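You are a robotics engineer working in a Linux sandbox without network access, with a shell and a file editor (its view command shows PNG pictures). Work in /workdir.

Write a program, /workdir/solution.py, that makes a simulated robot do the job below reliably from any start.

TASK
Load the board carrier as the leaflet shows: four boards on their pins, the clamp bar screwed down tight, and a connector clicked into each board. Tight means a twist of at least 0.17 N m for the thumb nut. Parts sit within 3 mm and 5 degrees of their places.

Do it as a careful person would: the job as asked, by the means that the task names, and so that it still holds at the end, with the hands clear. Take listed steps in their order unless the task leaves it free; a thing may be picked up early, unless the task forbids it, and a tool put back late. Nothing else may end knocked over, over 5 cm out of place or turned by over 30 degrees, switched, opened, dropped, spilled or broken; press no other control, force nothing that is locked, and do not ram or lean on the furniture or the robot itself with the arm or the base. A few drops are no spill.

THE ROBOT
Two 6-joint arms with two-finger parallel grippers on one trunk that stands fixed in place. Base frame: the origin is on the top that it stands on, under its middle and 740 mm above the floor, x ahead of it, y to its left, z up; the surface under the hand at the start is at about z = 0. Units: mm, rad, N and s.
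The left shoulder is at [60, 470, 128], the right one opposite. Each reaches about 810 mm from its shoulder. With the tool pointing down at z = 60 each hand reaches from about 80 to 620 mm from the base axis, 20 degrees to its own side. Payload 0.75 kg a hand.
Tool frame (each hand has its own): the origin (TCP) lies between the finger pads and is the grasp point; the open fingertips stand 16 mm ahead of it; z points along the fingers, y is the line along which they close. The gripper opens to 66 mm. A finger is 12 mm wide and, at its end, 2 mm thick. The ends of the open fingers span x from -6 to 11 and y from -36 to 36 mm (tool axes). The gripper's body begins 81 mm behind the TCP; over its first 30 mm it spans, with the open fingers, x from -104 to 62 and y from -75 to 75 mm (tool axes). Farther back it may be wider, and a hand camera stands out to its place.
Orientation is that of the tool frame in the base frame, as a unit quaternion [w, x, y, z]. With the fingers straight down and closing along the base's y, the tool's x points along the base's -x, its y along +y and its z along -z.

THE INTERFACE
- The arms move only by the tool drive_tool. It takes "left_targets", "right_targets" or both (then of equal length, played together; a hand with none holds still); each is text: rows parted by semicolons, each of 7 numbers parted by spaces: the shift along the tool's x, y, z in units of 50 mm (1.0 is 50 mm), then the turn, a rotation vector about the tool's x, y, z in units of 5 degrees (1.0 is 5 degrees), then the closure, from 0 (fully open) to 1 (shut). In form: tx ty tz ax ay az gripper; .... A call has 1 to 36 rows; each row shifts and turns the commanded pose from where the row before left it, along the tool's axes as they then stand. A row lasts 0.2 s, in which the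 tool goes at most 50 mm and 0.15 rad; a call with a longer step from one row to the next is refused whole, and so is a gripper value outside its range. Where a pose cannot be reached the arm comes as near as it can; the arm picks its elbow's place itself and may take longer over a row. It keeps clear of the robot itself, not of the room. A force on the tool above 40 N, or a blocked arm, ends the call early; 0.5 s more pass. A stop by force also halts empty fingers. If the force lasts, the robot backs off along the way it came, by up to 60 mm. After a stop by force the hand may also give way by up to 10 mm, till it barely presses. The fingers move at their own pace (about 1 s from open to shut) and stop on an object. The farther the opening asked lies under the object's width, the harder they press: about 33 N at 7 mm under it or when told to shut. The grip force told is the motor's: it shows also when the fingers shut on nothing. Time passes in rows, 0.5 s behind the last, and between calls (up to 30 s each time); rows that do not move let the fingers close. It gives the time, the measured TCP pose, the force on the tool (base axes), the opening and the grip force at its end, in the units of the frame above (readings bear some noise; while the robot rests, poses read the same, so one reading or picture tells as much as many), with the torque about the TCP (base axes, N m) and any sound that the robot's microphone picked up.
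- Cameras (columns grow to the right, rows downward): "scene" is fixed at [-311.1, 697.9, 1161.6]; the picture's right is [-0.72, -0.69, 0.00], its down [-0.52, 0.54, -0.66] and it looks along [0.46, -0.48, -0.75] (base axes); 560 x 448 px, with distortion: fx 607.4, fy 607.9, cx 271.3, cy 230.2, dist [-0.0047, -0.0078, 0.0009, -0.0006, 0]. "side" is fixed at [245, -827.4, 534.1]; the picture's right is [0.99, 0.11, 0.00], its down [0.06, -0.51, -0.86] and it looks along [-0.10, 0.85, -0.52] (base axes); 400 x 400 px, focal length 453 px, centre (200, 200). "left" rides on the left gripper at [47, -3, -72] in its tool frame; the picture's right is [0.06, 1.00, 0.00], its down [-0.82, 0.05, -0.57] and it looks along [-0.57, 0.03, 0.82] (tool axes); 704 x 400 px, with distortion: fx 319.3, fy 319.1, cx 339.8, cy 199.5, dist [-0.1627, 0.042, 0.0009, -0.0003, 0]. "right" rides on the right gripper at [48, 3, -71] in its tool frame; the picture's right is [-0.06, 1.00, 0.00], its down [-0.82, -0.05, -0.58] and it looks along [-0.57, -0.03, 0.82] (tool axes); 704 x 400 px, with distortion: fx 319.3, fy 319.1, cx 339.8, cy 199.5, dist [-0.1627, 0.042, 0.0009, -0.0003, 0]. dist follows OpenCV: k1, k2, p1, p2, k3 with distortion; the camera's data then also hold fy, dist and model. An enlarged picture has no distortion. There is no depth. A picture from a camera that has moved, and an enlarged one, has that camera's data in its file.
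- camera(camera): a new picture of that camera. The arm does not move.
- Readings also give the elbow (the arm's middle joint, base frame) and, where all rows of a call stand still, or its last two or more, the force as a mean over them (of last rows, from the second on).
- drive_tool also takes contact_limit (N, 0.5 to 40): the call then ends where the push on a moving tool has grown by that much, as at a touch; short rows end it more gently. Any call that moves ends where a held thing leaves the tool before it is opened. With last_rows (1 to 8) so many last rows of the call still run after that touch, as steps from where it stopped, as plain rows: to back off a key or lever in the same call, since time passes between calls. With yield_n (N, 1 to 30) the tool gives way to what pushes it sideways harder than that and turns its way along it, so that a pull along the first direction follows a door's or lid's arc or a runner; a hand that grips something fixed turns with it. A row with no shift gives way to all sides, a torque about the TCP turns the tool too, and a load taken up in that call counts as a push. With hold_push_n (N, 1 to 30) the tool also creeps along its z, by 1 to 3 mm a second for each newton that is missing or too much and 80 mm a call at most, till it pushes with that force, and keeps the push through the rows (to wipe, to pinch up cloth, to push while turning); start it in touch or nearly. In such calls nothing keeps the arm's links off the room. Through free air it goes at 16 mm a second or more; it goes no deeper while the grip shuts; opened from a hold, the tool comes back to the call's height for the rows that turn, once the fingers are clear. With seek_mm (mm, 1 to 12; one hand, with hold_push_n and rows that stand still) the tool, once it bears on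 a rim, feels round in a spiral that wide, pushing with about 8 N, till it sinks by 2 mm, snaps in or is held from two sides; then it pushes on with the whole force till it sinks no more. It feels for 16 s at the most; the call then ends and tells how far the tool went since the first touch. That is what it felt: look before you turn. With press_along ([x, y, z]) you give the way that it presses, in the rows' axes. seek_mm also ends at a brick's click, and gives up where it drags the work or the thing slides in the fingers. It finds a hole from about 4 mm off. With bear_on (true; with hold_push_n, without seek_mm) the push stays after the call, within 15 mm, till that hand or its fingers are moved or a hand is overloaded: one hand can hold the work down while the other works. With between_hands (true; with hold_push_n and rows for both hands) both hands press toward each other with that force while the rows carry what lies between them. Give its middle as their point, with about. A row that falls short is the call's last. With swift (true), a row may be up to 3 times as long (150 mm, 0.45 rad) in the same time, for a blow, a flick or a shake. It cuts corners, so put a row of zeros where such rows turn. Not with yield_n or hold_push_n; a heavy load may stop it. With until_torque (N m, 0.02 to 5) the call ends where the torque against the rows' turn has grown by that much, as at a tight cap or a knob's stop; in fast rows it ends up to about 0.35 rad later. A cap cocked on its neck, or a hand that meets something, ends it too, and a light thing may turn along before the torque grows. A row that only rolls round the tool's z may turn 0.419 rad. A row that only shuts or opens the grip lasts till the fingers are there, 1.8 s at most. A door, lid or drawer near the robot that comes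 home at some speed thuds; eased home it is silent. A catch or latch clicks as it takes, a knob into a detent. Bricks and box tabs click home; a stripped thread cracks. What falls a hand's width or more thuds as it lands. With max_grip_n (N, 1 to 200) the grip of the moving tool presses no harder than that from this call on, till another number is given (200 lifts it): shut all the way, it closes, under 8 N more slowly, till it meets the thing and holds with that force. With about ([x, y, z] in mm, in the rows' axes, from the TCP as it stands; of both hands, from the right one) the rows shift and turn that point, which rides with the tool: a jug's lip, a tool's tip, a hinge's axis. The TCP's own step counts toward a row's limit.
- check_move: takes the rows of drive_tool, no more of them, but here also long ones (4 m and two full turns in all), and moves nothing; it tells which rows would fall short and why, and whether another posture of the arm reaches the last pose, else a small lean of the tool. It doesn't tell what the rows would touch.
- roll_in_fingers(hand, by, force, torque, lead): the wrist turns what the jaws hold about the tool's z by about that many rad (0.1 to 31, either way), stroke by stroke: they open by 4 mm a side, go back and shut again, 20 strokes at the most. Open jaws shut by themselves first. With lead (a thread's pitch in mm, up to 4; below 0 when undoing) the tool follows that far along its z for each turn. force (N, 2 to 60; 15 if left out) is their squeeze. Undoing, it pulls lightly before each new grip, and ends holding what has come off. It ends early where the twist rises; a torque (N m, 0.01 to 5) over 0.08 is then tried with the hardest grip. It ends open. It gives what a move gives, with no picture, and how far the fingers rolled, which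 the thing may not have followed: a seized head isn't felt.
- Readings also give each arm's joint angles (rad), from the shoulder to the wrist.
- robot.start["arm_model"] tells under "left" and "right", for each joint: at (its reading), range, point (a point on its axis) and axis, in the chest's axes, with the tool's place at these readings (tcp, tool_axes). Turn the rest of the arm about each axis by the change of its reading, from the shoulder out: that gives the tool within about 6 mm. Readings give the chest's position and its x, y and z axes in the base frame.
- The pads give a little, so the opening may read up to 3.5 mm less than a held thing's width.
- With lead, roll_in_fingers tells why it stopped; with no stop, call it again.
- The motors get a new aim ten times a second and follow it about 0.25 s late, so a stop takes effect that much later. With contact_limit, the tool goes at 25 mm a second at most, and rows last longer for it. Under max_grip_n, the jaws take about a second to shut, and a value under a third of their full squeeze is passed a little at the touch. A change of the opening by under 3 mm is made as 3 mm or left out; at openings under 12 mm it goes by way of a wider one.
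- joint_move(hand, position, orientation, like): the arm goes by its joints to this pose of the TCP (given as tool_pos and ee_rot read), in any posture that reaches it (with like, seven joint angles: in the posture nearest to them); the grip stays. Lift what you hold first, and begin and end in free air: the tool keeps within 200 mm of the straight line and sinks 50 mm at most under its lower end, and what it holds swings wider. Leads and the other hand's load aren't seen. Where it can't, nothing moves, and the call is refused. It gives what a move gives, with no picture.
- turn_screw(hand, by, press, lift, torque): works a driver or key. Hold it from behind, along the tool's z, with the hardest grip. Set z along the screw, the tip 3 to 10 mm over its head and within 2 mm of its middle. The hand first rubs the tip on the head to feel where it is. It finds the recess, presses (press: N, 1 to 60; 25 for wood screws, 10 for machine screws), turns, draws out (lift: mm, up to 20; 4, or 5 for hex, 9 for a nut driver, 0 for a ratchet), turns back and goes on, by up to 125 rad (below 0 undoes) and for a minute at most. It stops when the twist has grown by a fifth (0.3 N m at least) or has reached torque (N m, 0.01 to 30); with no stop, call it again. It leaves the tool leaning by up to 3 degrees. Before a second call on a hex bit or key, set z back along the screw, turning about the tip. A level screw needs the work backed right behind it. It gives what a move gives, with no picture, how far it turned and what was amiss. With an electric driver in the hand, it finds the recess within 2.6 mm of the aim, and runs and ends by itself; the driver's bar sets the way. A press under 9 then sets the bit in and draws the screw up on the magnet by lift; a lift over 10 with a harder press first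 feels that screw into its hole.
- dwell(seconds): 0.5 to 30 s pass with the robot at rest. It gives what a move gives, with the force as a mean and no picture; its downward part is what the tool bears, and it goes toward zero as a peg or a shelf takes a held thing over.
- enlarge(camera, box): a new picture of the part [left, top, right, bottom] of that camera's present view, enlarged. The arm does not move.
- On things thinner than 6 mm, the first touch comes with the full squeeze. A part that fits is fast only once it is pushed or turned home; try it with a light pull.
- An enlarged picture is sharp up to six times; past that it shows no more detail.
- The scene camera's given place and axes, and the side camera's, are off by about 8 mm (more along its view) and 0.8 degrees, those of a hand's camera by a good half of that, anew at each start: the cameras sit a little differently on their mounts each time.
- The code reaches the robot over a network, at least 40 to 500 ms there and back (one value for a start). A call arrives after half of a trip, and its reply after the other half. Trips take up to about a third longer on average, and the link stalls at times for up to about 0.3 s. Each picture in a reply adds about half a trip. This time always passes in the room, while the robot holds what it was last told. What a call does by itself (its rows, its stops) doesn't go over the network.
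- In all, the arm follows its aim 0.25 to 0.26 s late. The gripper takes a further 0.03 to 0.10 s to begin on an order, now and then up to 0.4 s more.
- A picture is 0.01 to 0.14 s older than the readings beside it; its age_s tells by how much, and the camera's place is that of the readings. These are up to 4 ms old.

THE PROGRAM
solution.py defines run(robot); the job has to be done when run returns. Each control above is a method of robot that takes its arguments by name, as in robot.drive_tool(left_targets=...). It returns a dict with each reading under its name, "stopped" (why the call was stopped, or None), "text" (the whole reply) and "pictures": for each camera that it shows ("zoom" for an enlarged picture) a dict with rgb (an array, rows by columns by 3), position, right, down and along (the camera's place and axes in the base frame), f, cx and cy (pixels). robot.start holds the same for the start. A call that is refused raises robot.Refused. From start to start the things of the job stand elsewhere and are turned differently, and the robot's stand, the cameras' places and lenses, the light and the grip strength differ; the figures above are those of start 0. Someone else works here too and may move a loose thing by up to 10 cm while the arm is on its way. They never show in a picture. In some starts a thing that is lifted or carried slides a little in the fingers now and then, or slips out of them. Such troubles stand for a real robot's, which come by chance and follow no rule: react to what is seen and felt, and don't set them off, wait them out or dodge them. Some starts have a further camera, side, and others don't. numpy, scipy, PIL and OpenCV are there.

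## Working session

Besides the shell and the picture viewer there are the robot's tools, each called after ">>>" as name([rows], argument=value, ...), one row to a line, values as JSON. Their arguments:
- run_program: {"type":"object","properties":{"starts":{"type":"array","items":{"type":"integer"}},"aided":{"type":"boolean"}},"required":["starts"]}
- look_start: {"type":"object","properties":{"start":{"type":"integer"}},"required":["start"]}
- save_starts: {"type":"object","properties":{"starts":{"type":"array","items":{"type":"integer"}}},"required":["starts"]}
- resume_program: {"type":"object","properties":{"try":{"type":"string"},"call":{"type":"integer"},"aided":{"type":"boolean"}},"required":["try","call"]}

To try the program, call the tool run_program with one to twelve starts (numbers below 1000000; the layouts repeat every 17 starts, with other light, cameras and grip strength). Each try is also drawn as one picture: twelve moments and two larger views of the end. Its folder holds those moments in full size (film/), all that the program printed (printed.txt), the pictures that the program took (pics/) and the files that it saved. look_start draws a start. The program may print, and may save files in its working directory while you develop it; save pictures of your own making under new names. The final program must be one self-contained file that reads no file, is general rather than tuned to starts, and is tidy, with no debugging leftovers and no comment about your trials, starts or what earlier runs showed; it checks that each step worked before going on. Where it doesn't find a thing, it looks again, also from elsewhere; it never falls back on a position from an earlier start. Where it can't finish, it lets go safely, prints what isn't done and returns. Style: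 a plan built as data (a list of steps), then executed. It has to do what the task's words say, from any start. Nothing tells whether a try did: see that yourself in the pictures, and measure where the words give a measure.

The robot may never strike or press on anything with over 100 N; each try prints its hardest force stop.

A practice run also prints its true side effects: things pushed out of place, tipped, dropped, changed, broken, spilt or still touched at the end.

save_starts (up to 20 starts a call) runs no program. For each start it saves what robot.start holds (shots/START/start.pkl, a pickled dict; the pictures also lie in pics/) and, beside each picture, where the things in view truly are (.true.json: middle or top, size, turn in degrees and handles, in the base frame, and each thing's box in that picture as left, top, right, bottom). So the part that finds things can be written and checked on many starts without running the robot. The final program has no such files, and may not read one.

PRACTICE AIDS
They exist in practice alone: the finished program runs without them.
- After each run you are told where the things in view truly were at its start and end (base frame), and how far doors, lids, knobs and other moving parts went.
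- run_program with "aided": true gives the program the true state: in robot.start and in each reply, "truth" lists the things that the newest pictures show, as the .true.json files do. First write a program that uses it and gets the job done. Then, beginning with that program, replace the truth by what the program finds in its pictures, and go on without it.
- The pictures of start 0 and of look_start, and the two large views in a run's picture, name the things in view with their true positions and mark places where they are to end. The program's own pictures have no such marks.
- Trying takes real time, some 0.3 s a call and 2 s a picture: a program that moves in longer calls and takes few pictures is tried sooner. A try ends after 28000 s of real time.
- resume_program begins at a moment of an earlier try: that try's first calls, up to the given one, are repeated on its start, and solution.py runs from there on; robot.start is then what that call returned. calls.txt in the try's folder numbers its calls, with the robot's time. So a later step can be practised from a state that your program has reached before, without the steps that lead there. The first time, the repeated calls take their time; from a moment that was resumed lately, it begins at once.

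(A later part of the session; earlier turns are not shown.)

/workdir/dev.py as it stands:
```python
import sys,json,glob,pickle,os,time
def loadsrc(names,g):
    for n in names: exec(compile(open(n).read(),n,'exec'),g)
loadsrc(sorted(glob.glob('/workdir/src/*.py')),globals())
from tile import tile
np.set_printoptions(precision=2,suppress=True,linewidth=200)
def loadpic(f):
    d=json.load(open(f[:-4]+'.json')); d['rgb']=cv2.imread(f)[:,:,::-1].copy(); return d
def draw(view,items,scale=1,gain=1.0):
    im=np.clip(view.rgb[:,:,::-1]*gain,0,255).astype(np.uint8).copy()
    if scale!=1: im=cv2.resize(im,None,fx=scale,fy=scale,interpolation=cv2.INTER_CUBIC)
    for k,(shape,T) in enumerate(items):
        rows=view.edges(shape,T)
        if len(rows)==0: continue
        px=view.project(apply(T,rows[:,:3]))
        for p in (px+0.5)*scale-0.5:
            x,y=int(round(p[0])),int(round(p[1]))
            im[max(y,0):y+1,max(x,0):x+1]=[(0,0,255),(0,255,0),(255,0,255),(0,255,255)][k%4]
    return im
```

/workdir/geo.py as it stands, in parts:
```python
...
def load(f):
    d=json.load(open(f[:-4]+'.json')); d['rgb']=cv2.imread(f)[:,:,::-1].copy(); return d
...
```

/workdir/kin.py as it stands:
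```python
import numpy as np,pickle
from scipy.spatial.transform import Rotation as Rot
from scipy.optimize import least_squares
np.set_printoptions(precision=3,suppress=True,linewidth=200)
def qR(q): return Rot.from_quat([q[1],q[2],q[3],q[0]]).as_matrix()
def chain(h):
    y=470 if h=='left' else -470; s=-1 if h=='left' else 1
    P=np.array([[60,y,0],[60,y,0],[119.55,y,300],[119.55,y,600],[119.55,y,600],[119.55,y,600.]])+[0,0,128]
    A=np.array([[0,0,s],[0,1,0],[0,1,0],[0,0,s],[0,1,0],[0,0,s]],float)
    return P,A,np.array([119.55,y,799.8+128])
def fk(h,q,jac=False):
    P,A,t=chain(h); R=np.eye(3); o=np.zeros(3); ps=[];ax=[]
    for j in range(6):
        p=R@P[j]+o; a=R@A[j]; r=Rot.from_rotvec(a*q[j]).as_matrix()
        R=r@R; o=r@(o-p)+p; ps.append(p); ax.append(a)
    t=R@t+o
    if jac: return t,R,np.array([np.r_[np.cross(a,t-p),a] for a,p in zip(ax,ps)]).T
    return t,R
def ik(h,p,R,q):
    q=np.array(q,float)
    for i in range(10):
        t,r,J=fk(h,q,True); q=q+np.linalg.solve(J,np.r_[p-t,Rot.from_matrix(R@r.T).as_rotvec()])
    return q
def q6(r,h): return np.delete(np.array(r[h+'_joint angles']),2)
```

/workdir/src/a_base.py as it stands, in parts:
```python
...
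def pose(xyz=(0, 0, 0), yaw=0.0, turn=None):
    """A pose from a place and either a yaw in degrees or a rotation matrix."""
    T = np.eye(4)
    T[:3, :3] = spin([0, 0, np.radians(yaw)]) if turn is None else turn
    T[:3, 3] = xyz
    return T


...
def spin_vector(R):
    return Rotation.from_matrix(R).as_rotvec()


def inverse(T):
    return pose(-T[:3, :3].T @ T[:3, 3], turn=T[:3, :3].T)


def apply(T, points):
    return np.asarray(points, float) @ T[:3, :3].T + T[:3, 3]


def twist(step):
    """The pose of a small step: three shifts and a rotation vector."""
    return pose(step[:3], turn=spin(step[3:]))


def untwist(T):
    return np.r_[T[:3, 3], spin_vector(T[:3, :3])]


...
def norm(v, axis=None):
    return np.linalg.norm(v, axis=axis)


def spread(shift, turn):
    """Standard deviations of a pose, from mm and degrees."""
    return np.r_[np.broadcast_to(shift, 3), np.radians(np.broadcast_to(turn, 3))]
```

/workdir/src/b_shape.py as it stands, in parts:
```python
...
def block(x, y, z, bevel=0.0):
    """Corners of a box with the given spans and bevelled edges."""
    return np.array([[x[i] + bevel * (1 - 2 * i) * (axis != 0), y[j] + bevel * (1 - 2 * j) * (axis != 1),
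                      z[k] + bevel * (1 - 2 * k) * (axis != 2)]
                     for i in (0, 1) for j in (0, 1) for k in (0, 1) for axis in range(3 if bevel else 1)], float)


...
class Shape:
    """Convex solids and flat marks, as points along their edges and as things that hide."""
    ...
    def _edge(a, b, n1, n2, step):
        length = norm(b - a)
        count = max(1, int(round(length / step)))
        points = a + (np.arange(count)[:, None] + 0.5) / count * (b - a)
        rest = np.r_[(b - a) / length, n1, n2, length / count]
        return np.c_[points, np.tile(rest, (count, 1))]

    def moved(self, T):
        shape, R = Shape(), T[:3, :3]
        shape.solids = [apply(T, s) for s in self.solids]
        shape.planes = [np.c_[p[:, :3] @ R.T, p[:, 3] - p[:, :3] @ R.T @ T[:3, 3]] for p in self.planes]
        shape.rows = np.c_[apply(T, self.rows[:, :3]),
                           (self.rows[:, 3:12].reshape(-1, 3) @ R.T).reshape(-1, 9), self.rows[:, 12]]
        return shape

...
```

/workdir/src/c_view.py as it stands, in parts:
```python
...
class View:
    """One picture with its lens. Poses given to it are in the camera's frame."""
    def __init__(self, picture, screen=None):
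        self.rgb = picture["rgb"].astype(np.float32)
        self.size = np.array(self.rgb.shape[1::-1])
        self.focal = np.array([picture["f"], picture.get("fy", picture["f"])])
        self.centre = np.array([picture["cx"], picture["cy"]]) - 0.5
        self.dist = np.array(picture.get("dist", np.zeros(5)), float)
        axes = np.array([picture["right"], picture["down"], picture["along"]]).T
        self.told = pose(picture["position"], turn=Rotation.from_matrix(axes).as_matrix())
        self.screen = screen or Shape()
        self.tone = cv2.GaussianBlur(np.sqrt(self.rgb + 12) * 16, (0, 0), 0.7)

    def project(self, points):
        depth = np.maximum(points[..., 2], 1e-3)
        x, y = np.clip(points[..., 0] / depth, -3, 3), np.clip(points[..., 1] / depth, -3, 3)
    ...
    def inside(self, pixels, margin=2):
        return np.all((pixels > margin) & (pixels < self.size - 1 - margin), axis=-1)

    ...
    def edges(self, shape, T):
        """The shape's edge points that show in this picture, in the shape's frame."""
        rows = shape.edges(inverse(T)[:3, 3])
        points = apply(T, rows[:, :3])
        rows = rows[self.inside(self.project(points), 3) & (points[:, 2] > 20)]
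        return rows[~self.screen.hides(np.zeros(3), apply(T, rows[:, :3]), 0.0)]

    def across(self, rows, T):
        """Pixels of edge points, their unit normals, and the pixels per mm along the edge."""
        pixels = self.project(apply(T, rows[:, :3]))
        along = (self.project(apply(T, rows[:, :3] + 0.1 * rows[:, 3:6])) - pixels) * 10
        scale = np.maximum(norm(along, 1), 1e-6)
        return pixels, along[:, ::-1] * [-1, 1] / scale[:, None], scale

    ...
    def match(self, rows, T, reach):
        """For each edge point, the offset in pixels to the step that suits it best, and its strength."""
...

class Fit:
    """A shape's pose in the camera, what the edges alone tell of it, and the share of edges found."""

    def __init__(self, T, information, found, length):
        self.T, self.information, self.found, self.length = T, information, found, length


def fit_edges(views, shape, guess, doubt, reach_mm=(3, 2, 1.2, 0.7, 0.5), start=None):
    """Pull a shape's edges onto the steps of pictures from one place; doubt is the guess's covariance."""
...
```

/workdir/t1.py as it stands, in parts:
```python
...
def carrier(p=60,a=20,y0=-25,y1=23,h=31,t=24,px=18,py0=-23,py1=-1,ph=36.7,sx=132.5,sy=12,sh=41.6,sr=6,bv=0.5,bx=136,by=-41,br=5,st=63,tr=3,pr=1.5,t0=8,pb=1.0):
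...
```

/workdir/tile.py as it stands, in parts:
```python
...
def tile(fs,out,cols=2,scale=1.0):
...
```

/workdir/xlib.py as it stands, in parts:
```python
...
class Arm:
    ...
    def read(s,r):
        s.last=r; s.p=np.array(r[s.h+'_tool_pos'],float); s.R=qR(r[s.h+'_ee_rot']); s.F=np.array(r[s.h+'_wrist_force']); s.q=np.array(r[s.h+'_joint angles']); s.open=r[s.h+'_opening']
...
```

View /workdir/v/a.png

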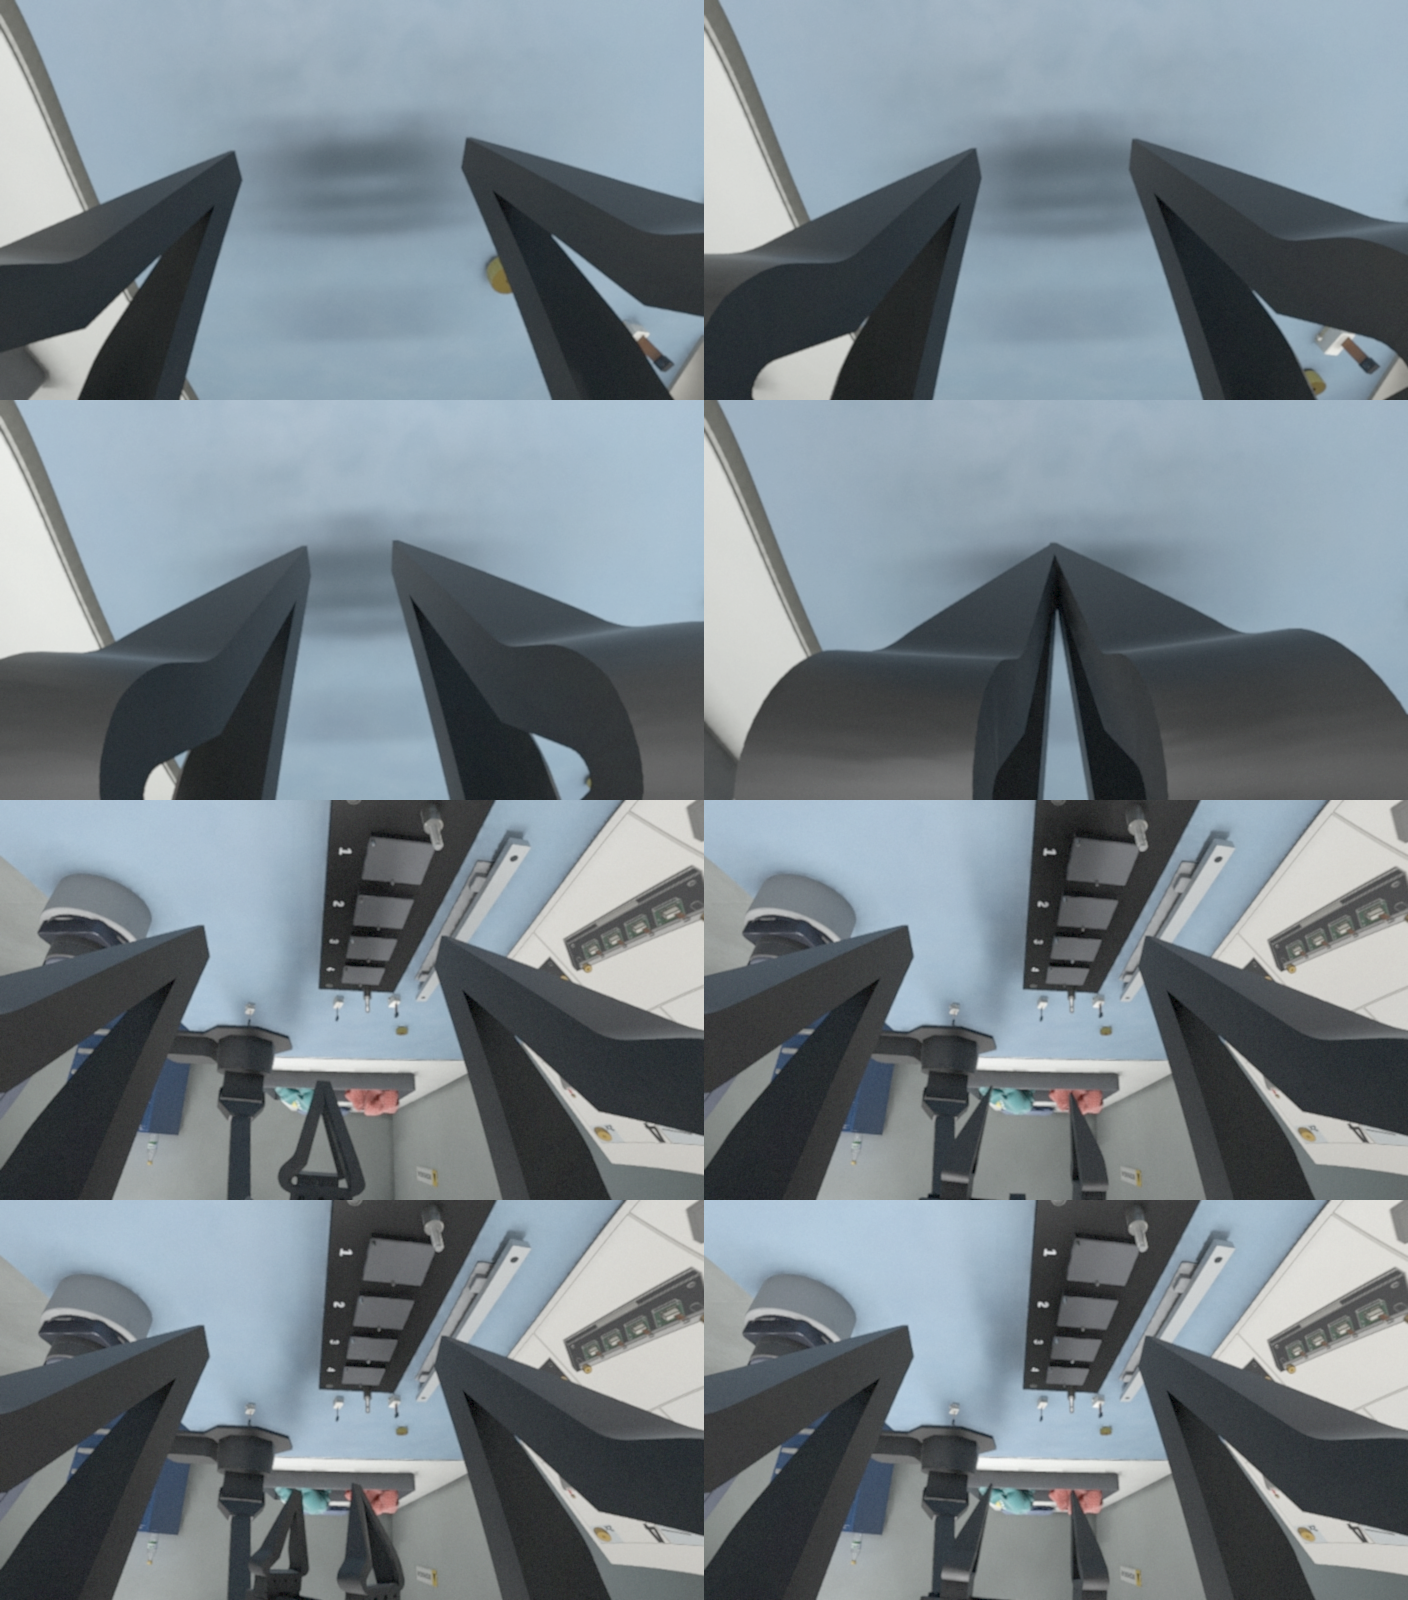

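```bash
cd /workdir; cat > t2.py <<'E'
from gfit import *
def tool(r,h):
    q=r[h+'_ee_rot']; return pose(r[h+'_tool_pos'],turn=Rotation.from_quat([*q[1:],q[0]]).as_matrix())
M={'left':[],'right':[]}
for i in range(17):
    s=pickle.load(open(f'shots/{i}/start.pkl','rb'))
    for h in M: M[h].append(untwist(inverse(tool(s,h))@View(s['pictures'][h]).told))
for h in M: print(h,np.mean(M[h],0).round(4).tolist(),np.std(M[h],0)*[1,1,1,57,57,57])
print([(pickle.load(open(f'shots/{i}/start.pkl','rb'))['pictures']['right']['f'],pickle.load(open(f'shots/{i}/start.pkl','rb'))['pictures']['right']['cx']) for i in range(17)])
fs=sorted(glob.glob('runs/006_start11/pics/*_right.png'))[1:]
vs=[View(loadpic(f)) for f in fs]
s=pickle.load(open(f'shots/11/start.pkl','rb')); X=inverse(tool(s,'right'))@View(s['pictures']['right']).told
op=[66,44.2,23.8,0]; off=[(0,0),(704,0),(0,400),(704,400)]
pts={'tip near':[(0,-1,235,152),(0,1,467,139),(1,-1,976,149),(1,1,1132,140),(2,-1,307,546),(2,1,393,541),(3,1,1054,544)],
'tip far':[(0,-1,241,180),(0,1,462,168),(1,-1,981,177),(1,1,1130,169),(2,-1,310,575),(2,1,392,570)],
'tip outer':[(0,-1,231,151),(0,1,472,138),(1,-1,972,149),(1,1,1137,139),(2,-1,302,546),(2,1,398,541)],
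'apex':[(0,-1,213,207),(0,1,495,192),(1,-1,959,203),(1,1,1157,194),(2,-1,295,600),(2,1,413,597)],
'knee inner':[(0,-1,73,261),(0,1,650,235),(1,-1,845,260),(1,1,1278,239),(2,-1,211,658),(2,1,503,645),(3,-1,1019,657),(3,1,1098,652)],
'knee outer':[(1,-1,765,251),(1,1,1365,217),(2,-1,110,651),(2,1,607,622),(3,-1,895,646),(3,1,1230,629)],
'win knee':[(0,-1,85,327),(0,1,646,305),(2,-1,221,734),(2,1,500,721),(3,-1,1031,733),(3,1,1102,728)],
}
def res(x):
    Xc=X@twist(x[:6]); out=[x[:6]/spread(3,0.4)*0.5]
    for k,(n,L) in enumerate(pts.items()):
        p=x[6+3*k:9+3*k]
        for i,sg,u,v in L: out.append(vs[i].project(apply(inverse(Xc),[p[0],sg*(p[1]+op[i]/2),p[2]]))-(np.array([u,v])-off[i]))
    return np.concatenate(out)
r=least_squares(res,np.r_[np.zeros(6),np.tile([5,0,0],len(pts))]); print(r.x[:6],r.fun.round(0))
for k,n in enumerate(pts): print(n,r.x[6+3*k:9+3*k])
Xc=X@twist(r.x[:6])
# far inner edge: intersect planes
A=[];b=[]
for i,sg,u,v in [(0,-1,182,399),(0,1,551,399),(1,-1,932,399),(1,1,1203,399),(2,-1,275,799),(2,1,448,799),(3,-1,1043,799),(3,1,1086,799)]:
    f=lambda q:vs[i].project(apply(inverse(Xc),[q[0],sg*(q[1]+op[i]/2),-50]))-(np.array([u,v])-off[i])
    print(least_squares(f,[-10,0]).x)
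E
python3 t2.py
```

```text
left [47.3815, -2.7858, -72.7995, -0.49, -0.461, 1.4595] [0.38 0.34 0.37 0.09 0.05 0.07]
right [47.5694, 2.8438, -71.9295, -0.4683, -0.4977, 1.5749] [0.77 0.7  0.18 0.09 0.05 0.06]
[(319.3, 339.8), (319.3, 339.8), (319.3, 339.8), (319.3, 339.8), (319.3, 339.8), (319.3, 339.8), (319.3, 339.8), (319.3, 339.8), (319.3, 339.8), (319.3, 339.8), (319.3, 339.8), (319.3, 339.8), (319.3, 339.8), (319.3, 339.8), (319.3, 339.8), (319.3, 339.8), (319.3, 339.8)]
[-3.34  0.16  0.12  0.   -0.    0.01] [-1.  0.  0.  0. -0.  0. -0. -0. -1. -1. -0.  0.  1. -0.  0.  1. -0.  1. -0. -0.  1. -0.  0. -1. -0.  0.  0. -0.  1.  0.  0.  1. -1.  1. -1. -0. -1. -0.  0.  0.  0.  0. -1. -0.  0. -1. -0. -1. -1.
  1. -0. -0. -1.  2. -1. -1. -1.  0.  2. -2.  0.  1.  2.  0.  5.  1. -4.  0. -1. -1.  4. -0. -1. -2.  4.  2.  5. -3. -4.  1. -3.  0.  0.  0. -2.  1.  2. -1.  5. -1. -4.  0. -5. -1.  0.  1.]
tip near [10.24  0.09  9.32]
tip far [0.94 0.17 9.12]
tip outer [10.26  1.51  9.64]
apex [ 3.89  2.52 -8.42]
knee inner [ 22.6    4.82 -46.02]
knee outer [ 20.63  23.   -41.44]
win knee [ 14.74   4.54 -51.05]
[-9.87  0.22]
[-16.89   3.67]
[-8.77  1.75]
[-13.66   3.02]
[-8.21  3.25]
[-11.15   3.14]
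[-8.36  4.08]
[-9.07  3.26]
```

```bash
cd /workdir; cat > t3.py <<'E'
from gfit import *
def tool(r,h):
    q=r[h+'_ee_rot']; return pose(r[h+'_tool_pos'],turn=Rotation.from_quat([*q[1:],q[0]]).as_matrix())
def finger(op,xa=10.2,xb=0.9,zt=9.3,yt=1.5,kx=20.6,ky=23,fx=-10,fy=3.5,ix=22.6,iy=4.8):
    S=Shape()
    for sg in (-1,1):
        c=np.array([[xa,0,zt],[xb,0,zt],[xa,yt,zt],[xb,yt,zt],[ix,iy,-46],[kx,ky,-41.4],[fx,fy,-50],[fx,20,-50]])
        c[:,1]=sg*(c[:,1]+op/2)
        s=Shape([c],step=1.0)
        rows=[Shape._edge(c[a],c[b],np.array([.6,0,-.8]),np.array([.6,0,-.8]),1.0) for a,b in ((2,5),(0,1),(0,2),(1,6))]
        s.rows=np.vstack(rows); s.solids=[];s.planes=[]; S=S+s
    return S
fs=sorted(glob.glob('runs/006_start11/pics/*_right.png'))[1:]
vs=[View(loadpic(f)) for f in fs]
s=pickle.load(open(f'shots/11/start.pkl','rb')); X=inverse(tool(s,'right'))@View(s['pictures']['right']).told
op=[66,44.2,23.8]
names='xb yt kx ky fx fy'.split(); p0=np.array([0.9,1.5,20.6,23,-10,3.5])
T=inverse(X@twist([-3.34,0.16,0.12,0,0,0.01])); p=p0.copy()
from scipy.spatial import cKDTree
def samples(op,xb,yt,kx,ky,fx,fy,xa=10.2,zt=9.3):
    out=[]
    for sg in (-1,1):
        c=np.array([[xa,0,zt],[xb,0,zt],[xa,yt,zt],[kx,ky,-41.4],[fx,fy,-50]]); c[:,1]=sg*(c[:,1]+op/2)
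        for a,b,n in ((2,3,45),(0,1,10),(0,2,2),(1,4,50)):
            t=(np.arange(n)[:,None]+.5)/n*(0.9 if n>20 else 1); out.append(np.c_[c[a]+t*(c[b]-c[a]),np.tile((c[b]-c[a])/norm(c[b]-c[a]),(n,1)),np.ones(n)])
    return np.vstack(out)
for it,reach in enumerate((12,8,5,3,3,2,2)):
    tg=[]
    for v,o in zip(vs,op):
        px,nr,sc,off,pw=v.match(samples(o,*p),T,reach); tg.append((px+nr*off[:,None],nr,(pw>5)*v.inside(px)))
    def res(x): return np.concatenate([((v.project(apply(T@twist(x[:6]),samples(o,*x[6:])[:,:3]))-t[0])*t[1]).sum(1)*t[2] for v,o,t in zip(vs,op,tg)]+[(x[6:]-p0)*0.1,untwist(X@T@twist(x[:6]))/spread(5,0.5)])
    r=least_squares(res,np.r_[np.zeros(6),p],loss='cauchy',f_scale=0.5); T=T@twist(r.x[:6]); p=r.x[6:]
print(dict(zip(names,p.round(2))),untwist(X@T)*[1,1,1,57,57,57],np.median(np.abs(r.fun)))
P=dict(zip(names,p)); F=finger(66,**P); ims=[]; E={'left':[],'right':[]}
for i in range(17):
    s=pickle.load(open(f'shots/{i}/start.pkl','rb'))
    for h in ('left','right'):
        v=View(s['pictures'][h]); X=inverse(tool(s,h))@v.told
        best=None
        for d in np.random.default_rng(0).normal(0,4,(25,3)):
            f=fit_edges([v],F,inverse(X),np.diag(spread(6,0.6)**2),(4,3,2,1,.5,.5),start=inverse(X)@pose(d))
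            if best is None or f.found>best.found: best=f
        e=untwist(X@best.T)*[1,1,1,57,57,57]; print(i,h,e,round(best.found,2)); E[h].append(e)
for h in E: print(h,np.median(E[h],0),np.std(E[h],0))
E
python3 t3.py
```

```text
{'xb': np.float64(0.36), 'yt': np.float64(1.69), 'kx': np.float64(20.36), 'ky': np.float64(24.86), 'fx': np.float64(-21.38), 'fy': np.float64(6.27)} [ 0.42  3.44  0.03 -0.08  0.01 -0.29] 0.1627376675496734
0 left [-3.62 -1.94 -1.94  0.82  0.58  2.07] 0.81
0 right [-0.82  3.24 12.79 -0.14  0.51 -0.6 ] 0.97
1 left [-5.38  1.7   6.27 -0.74  0.51 -1.26] 0.82
1 right [-6.02  2.12 11.83 -0.3   0.35  0.26] 0.99
2 left [ 5.61  1.21  0.59 -0.09  0.96  0.02] 0.96
2 right [ 1.    8.61  7.21  0.68  0.44 -0.08] 0.98
3 left [-5.79  2.11 13.66  0.12 -0.04  0.59] 0.96
3 right [ 0.92  1.84  1.21  0.06  0.27 -0.05] 0.99
4 left [2.81 0.24 2.99 0.16 0.65 0.01] 0.95
4 right [-3.54  1.82  4.55 -0.31  0.28 -0.54] 0.98
5 left [-5.54  0.37  4.84 -0.21  0.08  0.15] 0.98
5 right [-9.49 -2.99  5.01 -0.62  0.32 -0.15] 0.99
6 left [-3.91  1.56  1.8  -0.89  0.47 -1.36] 0.84
6 right [-4.59 -2.63 11.88 -0.82  0.33 -0.28] 0.98
7 left [-3.42 -2.49  9.3   0.16  0.02 -0.06] 0.98
7 right [ 0.05  0.19  4.16 -0.01  0.2  -0.65] 0.96
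8 left [-6.18 -1.71 11.24  0.03  0.28 -0.28] 0.98
8 right [-2.52  3.17  5.81 -0.58  0.02 -0.08] 0.94
9 left [-7.53  2.8   4.33  0.3   0.35  0.21] 0.98
9 right [-5.85 -1.64 11.61 -0.92  0.87  0.07] 0.97
10 left [3.86 2.51 6.03 0.41 0.74 0.4 ] 0.96
10 right [-2.55 -2.18  4.31 -0.12  0.06 -0.21] 0.98
11 left [ 2.53 -5.07 -0.91  0.55  0.55 -0.27] 0.98
11 right [ 0.48  3.46 -0.15 -0.07 -0.02 -0.26] 0.97
12 left [ 4.51 -1.55  2.06 -0.12  0.53 -0.04] 0.99
12 right [-0.79 -2.77  8.11 -0.09  0.3  -0.29] 0.99
13 left [-3.15  2.01 -3.11 -1.04  0.5  -1.58] 0.85
13 right [-2.11  1.44  4.25 -0.63 -0.08  0.04] 0.98
14 left [-2.5   0.2   7.15 -0.07  0.32  0.18] 0.95
14 right [ 0.06 -7.67  0.79 -0.18  0.11  0.13] 0.98
15 left [-0.54 -2.03  2.8   0.28  0.76  0.67] 0.98
15 right [-6.91  1.53  9.56 -0.53  0.12  0.43] 0.97
16 left [ 1.24  1.01  2.2   0.59 -0.25  0.14] 0.96
16 right [ 2.19 -1.26  5.94 -0.11  0.78  0.31] 0.99
left [-3.15  0.37  2.99  0.12  0.5   0.02] [4.09 2.11 4.4  0.5  0.31 0.82]
right [-2.11  1.44  5.81 -0.18  0.28 -0.08] [3.17 3.53 3.93 0.37 0.25 0.3 ]
```

```bash
cd /workdir; python3 - <<'E'
import re
s=open('src/c_view.py').read()
s=s.replace('''

class Fit:''','''
    def edge_maps(self, blur):
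        """How sure an edge lies near each pixel, for eight directions of its normal."""
        if blur not in self.maps:
            tone = cv2.GaussianBlur(self.tone, (0, 0), 0.7)
            gx, gy = (cv2.Sobel(tone, -1, *d, ksize=3) / 4 for d in ((1, 0), (0, 1)))
            xx, xy, yy = (gx * gx).mean(2), (gx * gy).mean(2), (gy * gy).mean(2)
            maps = []
            for angle in np.arange(8) * np.pi / 8:
                c, s = np.cos(angle), np.sin(angle)
                power = c * c * xx + 2 * c * s * xy + s * s * yy
                sure = (power / (xx + yy + 1e-3)) ** 3 * power / (power + 36)
                sure = cv2.dilate(sure.astype(np.float32), np.ones((blur, blur), np.uint8))
                sure = cv2.GaussianBlur(sure, (0, 0), blur / 3)
                maps.append(sure - 0.5 * cv2.blur(sure, (6 * blur + 1, 6 * blur + 1)))
            self.maps[blur] = maps
        return self.maps[blur]

    def search(self, shape, guesses, reach_mm, blur=3, keep=3):
        """The poses that suit the picture best, from the guesses slid across the line of sight."""
        maps, best = self.edge_maps(blur), []
        rows = self.edges(shape, guesses[0])
        if len(rows) < 6:
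            return []
        middle = rows[:, :3].mean(0)
        reach = int(np.clip(reach_mm * self.focal[0] / apply(guesses[0], middle)[2], 2, 90))
        maps = [cv2.copyMakeBorder(m, *[reach] * 4, cv2.BORDER_CONSTANT) for m in maps]
        shown = guesses[0]
        for T in guesses:
            if norm(spin_vector(shown[:3, :3].T @ T[:3, :3])) > 0.25:
                rows, shown = self.edges(shape, T), T
            some = rows[::1 + len(rows) // 300]
            pixels, normals, scale = self.across(some, T)
            ok = self.inside(pixels)
            if ok.sum() < 6:
                continue
            bins = np.round(np.arctan2(normals[:, 1], normals[:, 0]) * 8 / np.pi).astype(int) % 8
            weights = (some[:, 6] * scale)[ok]
            score = np.zeros((2 * reach + 1, 2 * reach + 1), np.float32)
            for (x, y), b, w in zip(pixels[ok].round().astype(int), bins[ok], weights / weights.sum()):
                score += np.float32(w) * maps[b][y:y + 2 * reach + 1, x:x + 2 * reach + 1]
            centre = apply(T, middle)
            slope = (self.project(centre + np.eye(3)) - self.project(centre)).T
            for _ in range(2):
                y, x = np.unravel_index(score.argmax(), score.shape)
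                shift = np.linalg.solve(np.vstack([slope, centre]), [x - reach, y - reach, 0])
                best.append((score[y, x], pose(shift) @ T))
                score[max(y - 4, 0):y + 5, max(x - 4, 0):x + 5] = -1
        best.sort(key=lambda item: -item[0])
        return [T for _, T in best[:keep]]


class Fit:''').replace('''(0, 0), 0.7)

    def project''','''(0, 0), 0.7)
        self.maps = {}

    def project''')
open('src/c_view.py','w').write(s)
E
cat > src/d_parts.py <<'E'

# ---------------------------------------------------------------- the gripper and the parts

def finger_corners(opening, side, grow=0.0):
    corners = np.array([[8.1, 0, 14.5], [-1.8, 0, 14.6], [8.1, 1.7, 14.5], [-1.8, 1.7, 14.6],
                        [20.1, 4.8, -40.8], [17.9, 24.9, -36.2], [-23.9, 6.3, -44.6], [-23.9, 26, -44.6]])
    corners += grow * np.sign(corners - [3, 1, 0]) * [1, 1, 1]
    return (corners + [0, opening / 2, 0]) * [1, side, 1]


def finger_outline(opening):
    """The edges of the fingers that stand out against the bench in the hand's own camera."""
    shape, facing = Shape(), np.array([0.6, 0, -0.8])
    for side in (-1, 1):
        c = finger_corners(opening, side)
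        shape.rows = np.vstack([shape.rows] + [Shape._edge(c[a], c[b], facing, facing, 1.0)
                                               for a, b in ((2, 5), (0, 1), (0, 2), (1, 6))])
    return shape


def finger_screen(opening):
    """What the fingers hide from the hand's own camera."""
    solids = []
    for side in (-1, 1):
        knuckle = (block((-25, 31), (4, 30), (-75, -42)) + [0, opening / 2, 0]) * [1, side, 1]
        solids += [finger_corners(opening, side, 0.8), knuckle]
    return Shape(solids, step=100)

E
cat > t4.py <<'E'
from gfit import *
from t1 import carrier
import kin
def tool(r,h):
    q=r[h+'_ee_rot']; return pose(r[h+'_tool_pos'],turn=Rotation.from_quat([*q[1:],q[0]]).as_matrix())
def fitmount(v,X,op=66):
    F=finger_outline(op); G=[inverse(X)@pose(inverse(X)[:3,:3].T@[0,0,d]) for d in np.arange(-12,13,2.)]
    return max((fit_edges([v],F,inverse(X),np.diag(spread(6,0.5)**2),(2,1,.5,.5),start=T) for T in v.search(F,G,12)),key=lambda f:f.found)
if __name__=='__main__':
  C=carrier(y0=-24.7,y1=23.5,h=30.5,t=23.7,sy=12.4,by=-40.2,bx=135.8,t0=7,pb=0.5,bv=0.3); C.rows=C.rows[::2]*np.r_[np.ones(12),2]
  for run in ('005_start10','005_start14'):
    D=pickle.load(open(f'runs/{run}/log.pkl','rb')); W=pose([*D['car']['centre'][:2],0],D['car']['yaw']); out=[]; ims=[]; mount={}
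    for e in D['log']:
        if 'pic' not in e: continue
        h=e['h']; v=View(e['pic']); X=inverse(tool(e['r'],h))@v.told
        if h not in mount: f=fitmount(v,X); mount[h]=f.T; print('mount',f.found,untwist(X@f.T)*[1,1,1,57,57,57])
        v.screen=finger_screen(66).moved(mount[h]); t=time.time()
        T0=inverse(v.told)@W
        G=[pose([0,0,d],a)@T0 for a in (0,-2,2,-4,4,-6,6) for d in (-12,0,12)]
        f=max((fit_edges([v],C,T0,np.diag(spread(20,5)**2),(6,4,3,2,1,.6,.5),start=T) for T in v.search(C,G,30,5,4)),key=lambda f:f.found)
        Tc=W@inverse(f.T); d=untwist(inverse(v.told)@Tc)*[1,1,1,57,57,57]
        if run=='005_start10' and e['tag']=='cal': print(h,round(f.found,2),d,np.sqrt(np.diag(np.linalg.inv(f.information)))*[1,1,1,57,57,57],round(time.time()-t,2))
        out.append(dict(e,T=f.T,info=f.information,found=f.found,told=v.told)); 
        if len(ims)<6: ims.append(draw(v,[(C,f.T)],1,1.5))
    pickle.dump((out,mount,W),open(f'fits_{run}.pkl','wb'))
  tile(ims,'v/a.png',2)
E
time python3 t4.py
```

```text
mount 0.8893064359994919 [-0.457 -1.536 -0.074 -0.275 -0.105 -0.322]
right 0.65 [ 1.614 -6.29   2.483 -1.272  3.582 -2.744] [0.054 0.057 0.087 0.108 0.059 0.029] 0.2
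right 0.59 [-0.701 -4.121  0.777 -0.498  3.904 -2.459] [0.035 0.053 0.083 0.094 0.055 0.032] 0.17
right 0.61 [ 3.229 -3.828  2.705 -1.607  2.26  -3.155] [0.057 0.045 0.07  0.109 0.04  0.021] 0.19
right 0.49 [-0.327 -3.164  0.355  0.133  3.073 -1.987] [0.036 0.076 0.068 0.071 0.045 0.035] 0.18
right 0.65 [-0.372 -2.588  0.972 -1.51   2.747 -2.595] [0.124 0.057 0.106 0.109 0.039 0.025] 0.18
right 0.68 [ 5.402 -5.419  3.479 -1.692  2.39  -3.437] [0.058 0.058 0.098 0.121 0.051 0.022] 0.19
right 0.54 [ 1.549 -3.565  0.154 -0.362  2.841 -2.151] [0.1   0.092 0.104 0.075 0.043 0.034] 0.19
right 0.52 [-3.367 -2.607  0.282 -1.71   2.045 -2.415] [0.058 0.04  0.056 0.064 0.028 0.02 ] 0.19
right 0.74 [ 0.85  -5.479  3.034 -1.436  3.567 -3.266] [0.037 0.048 0.081 0.119 0.048 0.018] 0.2
right 0.6 [ 0.005 -4.097  0.956 -0.614  3.799 -2.505] [0.038 0.055 0.083 0.084 0.047 0.025] 0.19
right 0.62 [ 2.747 -4.473  3.18  -1.396  2.829 -2.955] [0.051 0.048 0.077 0.111 0.054 0.023] 0.18
right 0.67 [-3.377 -3.348 -1.224  1.048  4.218 -2.324] [0.034 0.043 0.065 0.092 0.035 0.016] 0.19
right 0.47 [-1.715 -3.694 -1.359  1.431  2.984 -2.452] [0.055 0.172 0.147 0.082 0.091 0.092] 0.15
right 0.48 [-0.398 -3.839 -1.241  1.173  3.16  -2.289] [0.061 0.161 0.163 0.094 0.103 0.091] 0.15
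right 0.58 [-2.162 -1.225 -1.504  1.711  3.587 -2.496] [0.044 0.051 0.071 0.067 0.043 0.025] 0.18
right 0.58 [-3.123 -0.95  -1.828  2.019  3.631 -2.668] [0.037 0.045 0.072 0.077 0.036 0.019] 0.19
right 0.62 [ 1.788 -4.329  1.64  -1.446  2.659 -2.771] [0.06  0.053 0.082 0.092 0.04  0.022] 0.2
right 0.58 [-2.474 -0.054 -2.199  1.968  3.714 -2.495] [0.04  0.05  0.072 0.082 0.037 0.021] 0.18
right 0.53 [-0.111 -3.581  1.069 -1.335  2.571 -2.623] [0.051 0.039 0.059 0.071 0.032 0.022] 0.19
right 0.46 [ 0.47  -4.153  0.191  0.312  3.038 -2.129] [0.068 0.105 0.101 0.081 0.063 0.056] 0.16
right 0.66 [ 2.565 -4.835  1.938 -1.498  2.846 -2.905] [0.077 0.054 0.094 0.105 0.043 0.022] 0.19
right 0.57 [-0.05  -3.644 -0.636  0.356  3.57  -2.022] [0.057 0.108 0.142 0.087 0.082 0.059] 0.16
mount 0.7963020860611923 [5.359 1.962 1.056 0.278 0.191 0.388]
left 0.44 [-3.846  2.65   6.261 -2.136  0.211  0.555] [0.056 0.209 0.188 0.087 0.104 0.102] 0.15
left 0.52 [-6.525  3.117  2.563 -1.808  0.725  0.454] [0.049 0.075 0.105 0.073 0.067 0.033] 0.17
left 0.71 [-7.373  2.362  3.736 -1.259  2.612  0.777] [0.03  0.047 0.072 0.104 0.043 0.021] 0.18
left 0.43 [-5.664  5.22   3.934 -1.236  0.876  0.786] [0.051 0.105 0.093 0.071 0.076 0.088] 0.16
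left 0.64 [-5.192  4.399  4.692 -1.567  1.358  0.682] [0.058 0.106 0.232 0.125 0.119 0.051] 0.16
left 0.68 [-2.194  4.776  1.82   0.126  1.442  0.95 ] [0.05  0.043 0.073 0.108 0.039 0.019] 0.18
left 0.58 [-5.106  3.006  2.594 -1.769  0.373  0.167] [0.037 0.056 0.065 0.068 0.04  0.025] 0.19
left 0.55 [-0.95   5.747  3.772  0.388  0.647  1.239] [0.043 0.041 0.058 0.079 0.03  0.019] 0.19
left 0.58 [ 2.631  4.263  2.712  0.443 -0.356  0.379] [0.061 0.042 0.066 0.083 0.033 0.02 ] 0.19
left 0.59 [-1.996  4.432  4.033 -0.012  1.087  1.465] [0.068 0.051 0.081 0.095 0.038 0.023] 0.18
left 0.78 [-6.294 -1.577  4.673 -2.573  2.12   0.617] [0.041 0.077 0.162 0.125 0.095 0.038] 0.15
left 0.57 [-4.556  4.175  3.285 -1.603  0.977  0.583] [0.054 0.116 0.17  0.084 0.102 0.064] 0.17
left 0.63 [-2.976  4.515  2.644 -0.014  1.39   1.386] [0.039 0.038 0.057 0.095 0.033 0.018] 0.19
left 0.46 [-2.649  5.075  5.403 -0.828  0.471  1.417] [0.108 0.12  0.096 0.085 0.05  0.041] 0.17
left 0.53 [-1.57   5.976  3.669  0.207  1.071  1.125] [0.059 0.045 0.065 0.085 0.038 0.023] 0.19
left 0.79 [-7.317 -2.304  5.94  -2.958  2.179  0.563] [0.054 0.111 0.241 0.142 0.123 0.052] 0.16
left 0.62 [-3.96   6.532  3.142  0.445  1.999  1.307] [0.036 0.046 0.06  0.109 0.042 0.024] 0.19
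left 0.53 [-3.704  4.249  4.223 -1.274  1.066  1.043] [0.034 0.06  0.074 0.069 0.047 0.038] 0.19
left 0.57 [-7.616  1.62   0.719 -1.302  2.35   1.627] [0.064 0.068 0.103 0.103 0.048 0.027] 0.19
left 0.58 [-7.497  3.358  4.703 -0.588  2.85   1.829] [0.062 0.046 0.076 0.113 0.051 0.023] 0.19
left 0.66 [-4.379 -2.32   5.17  -2.956  0.744  0.417] [0.034 0.052 0.066 0.116 0.047 0.019] 0.2
left 0.54 [-2.015  4.671  3.735 -0.465  0.67   1.403] [0.103 0.075 0.091 0.071 0.038 0.027] 0.19
mount 0.963707610450685 [ 2.93  -7.856 -4.433 -0.2   -0.261  0.102]
mount 0.8436836476271184 [-0.653 -0.555  1.727 -0.128 -0.053  0.284]
real	0m27.520s
user	0m27.097s
sys	0m0.443s
```

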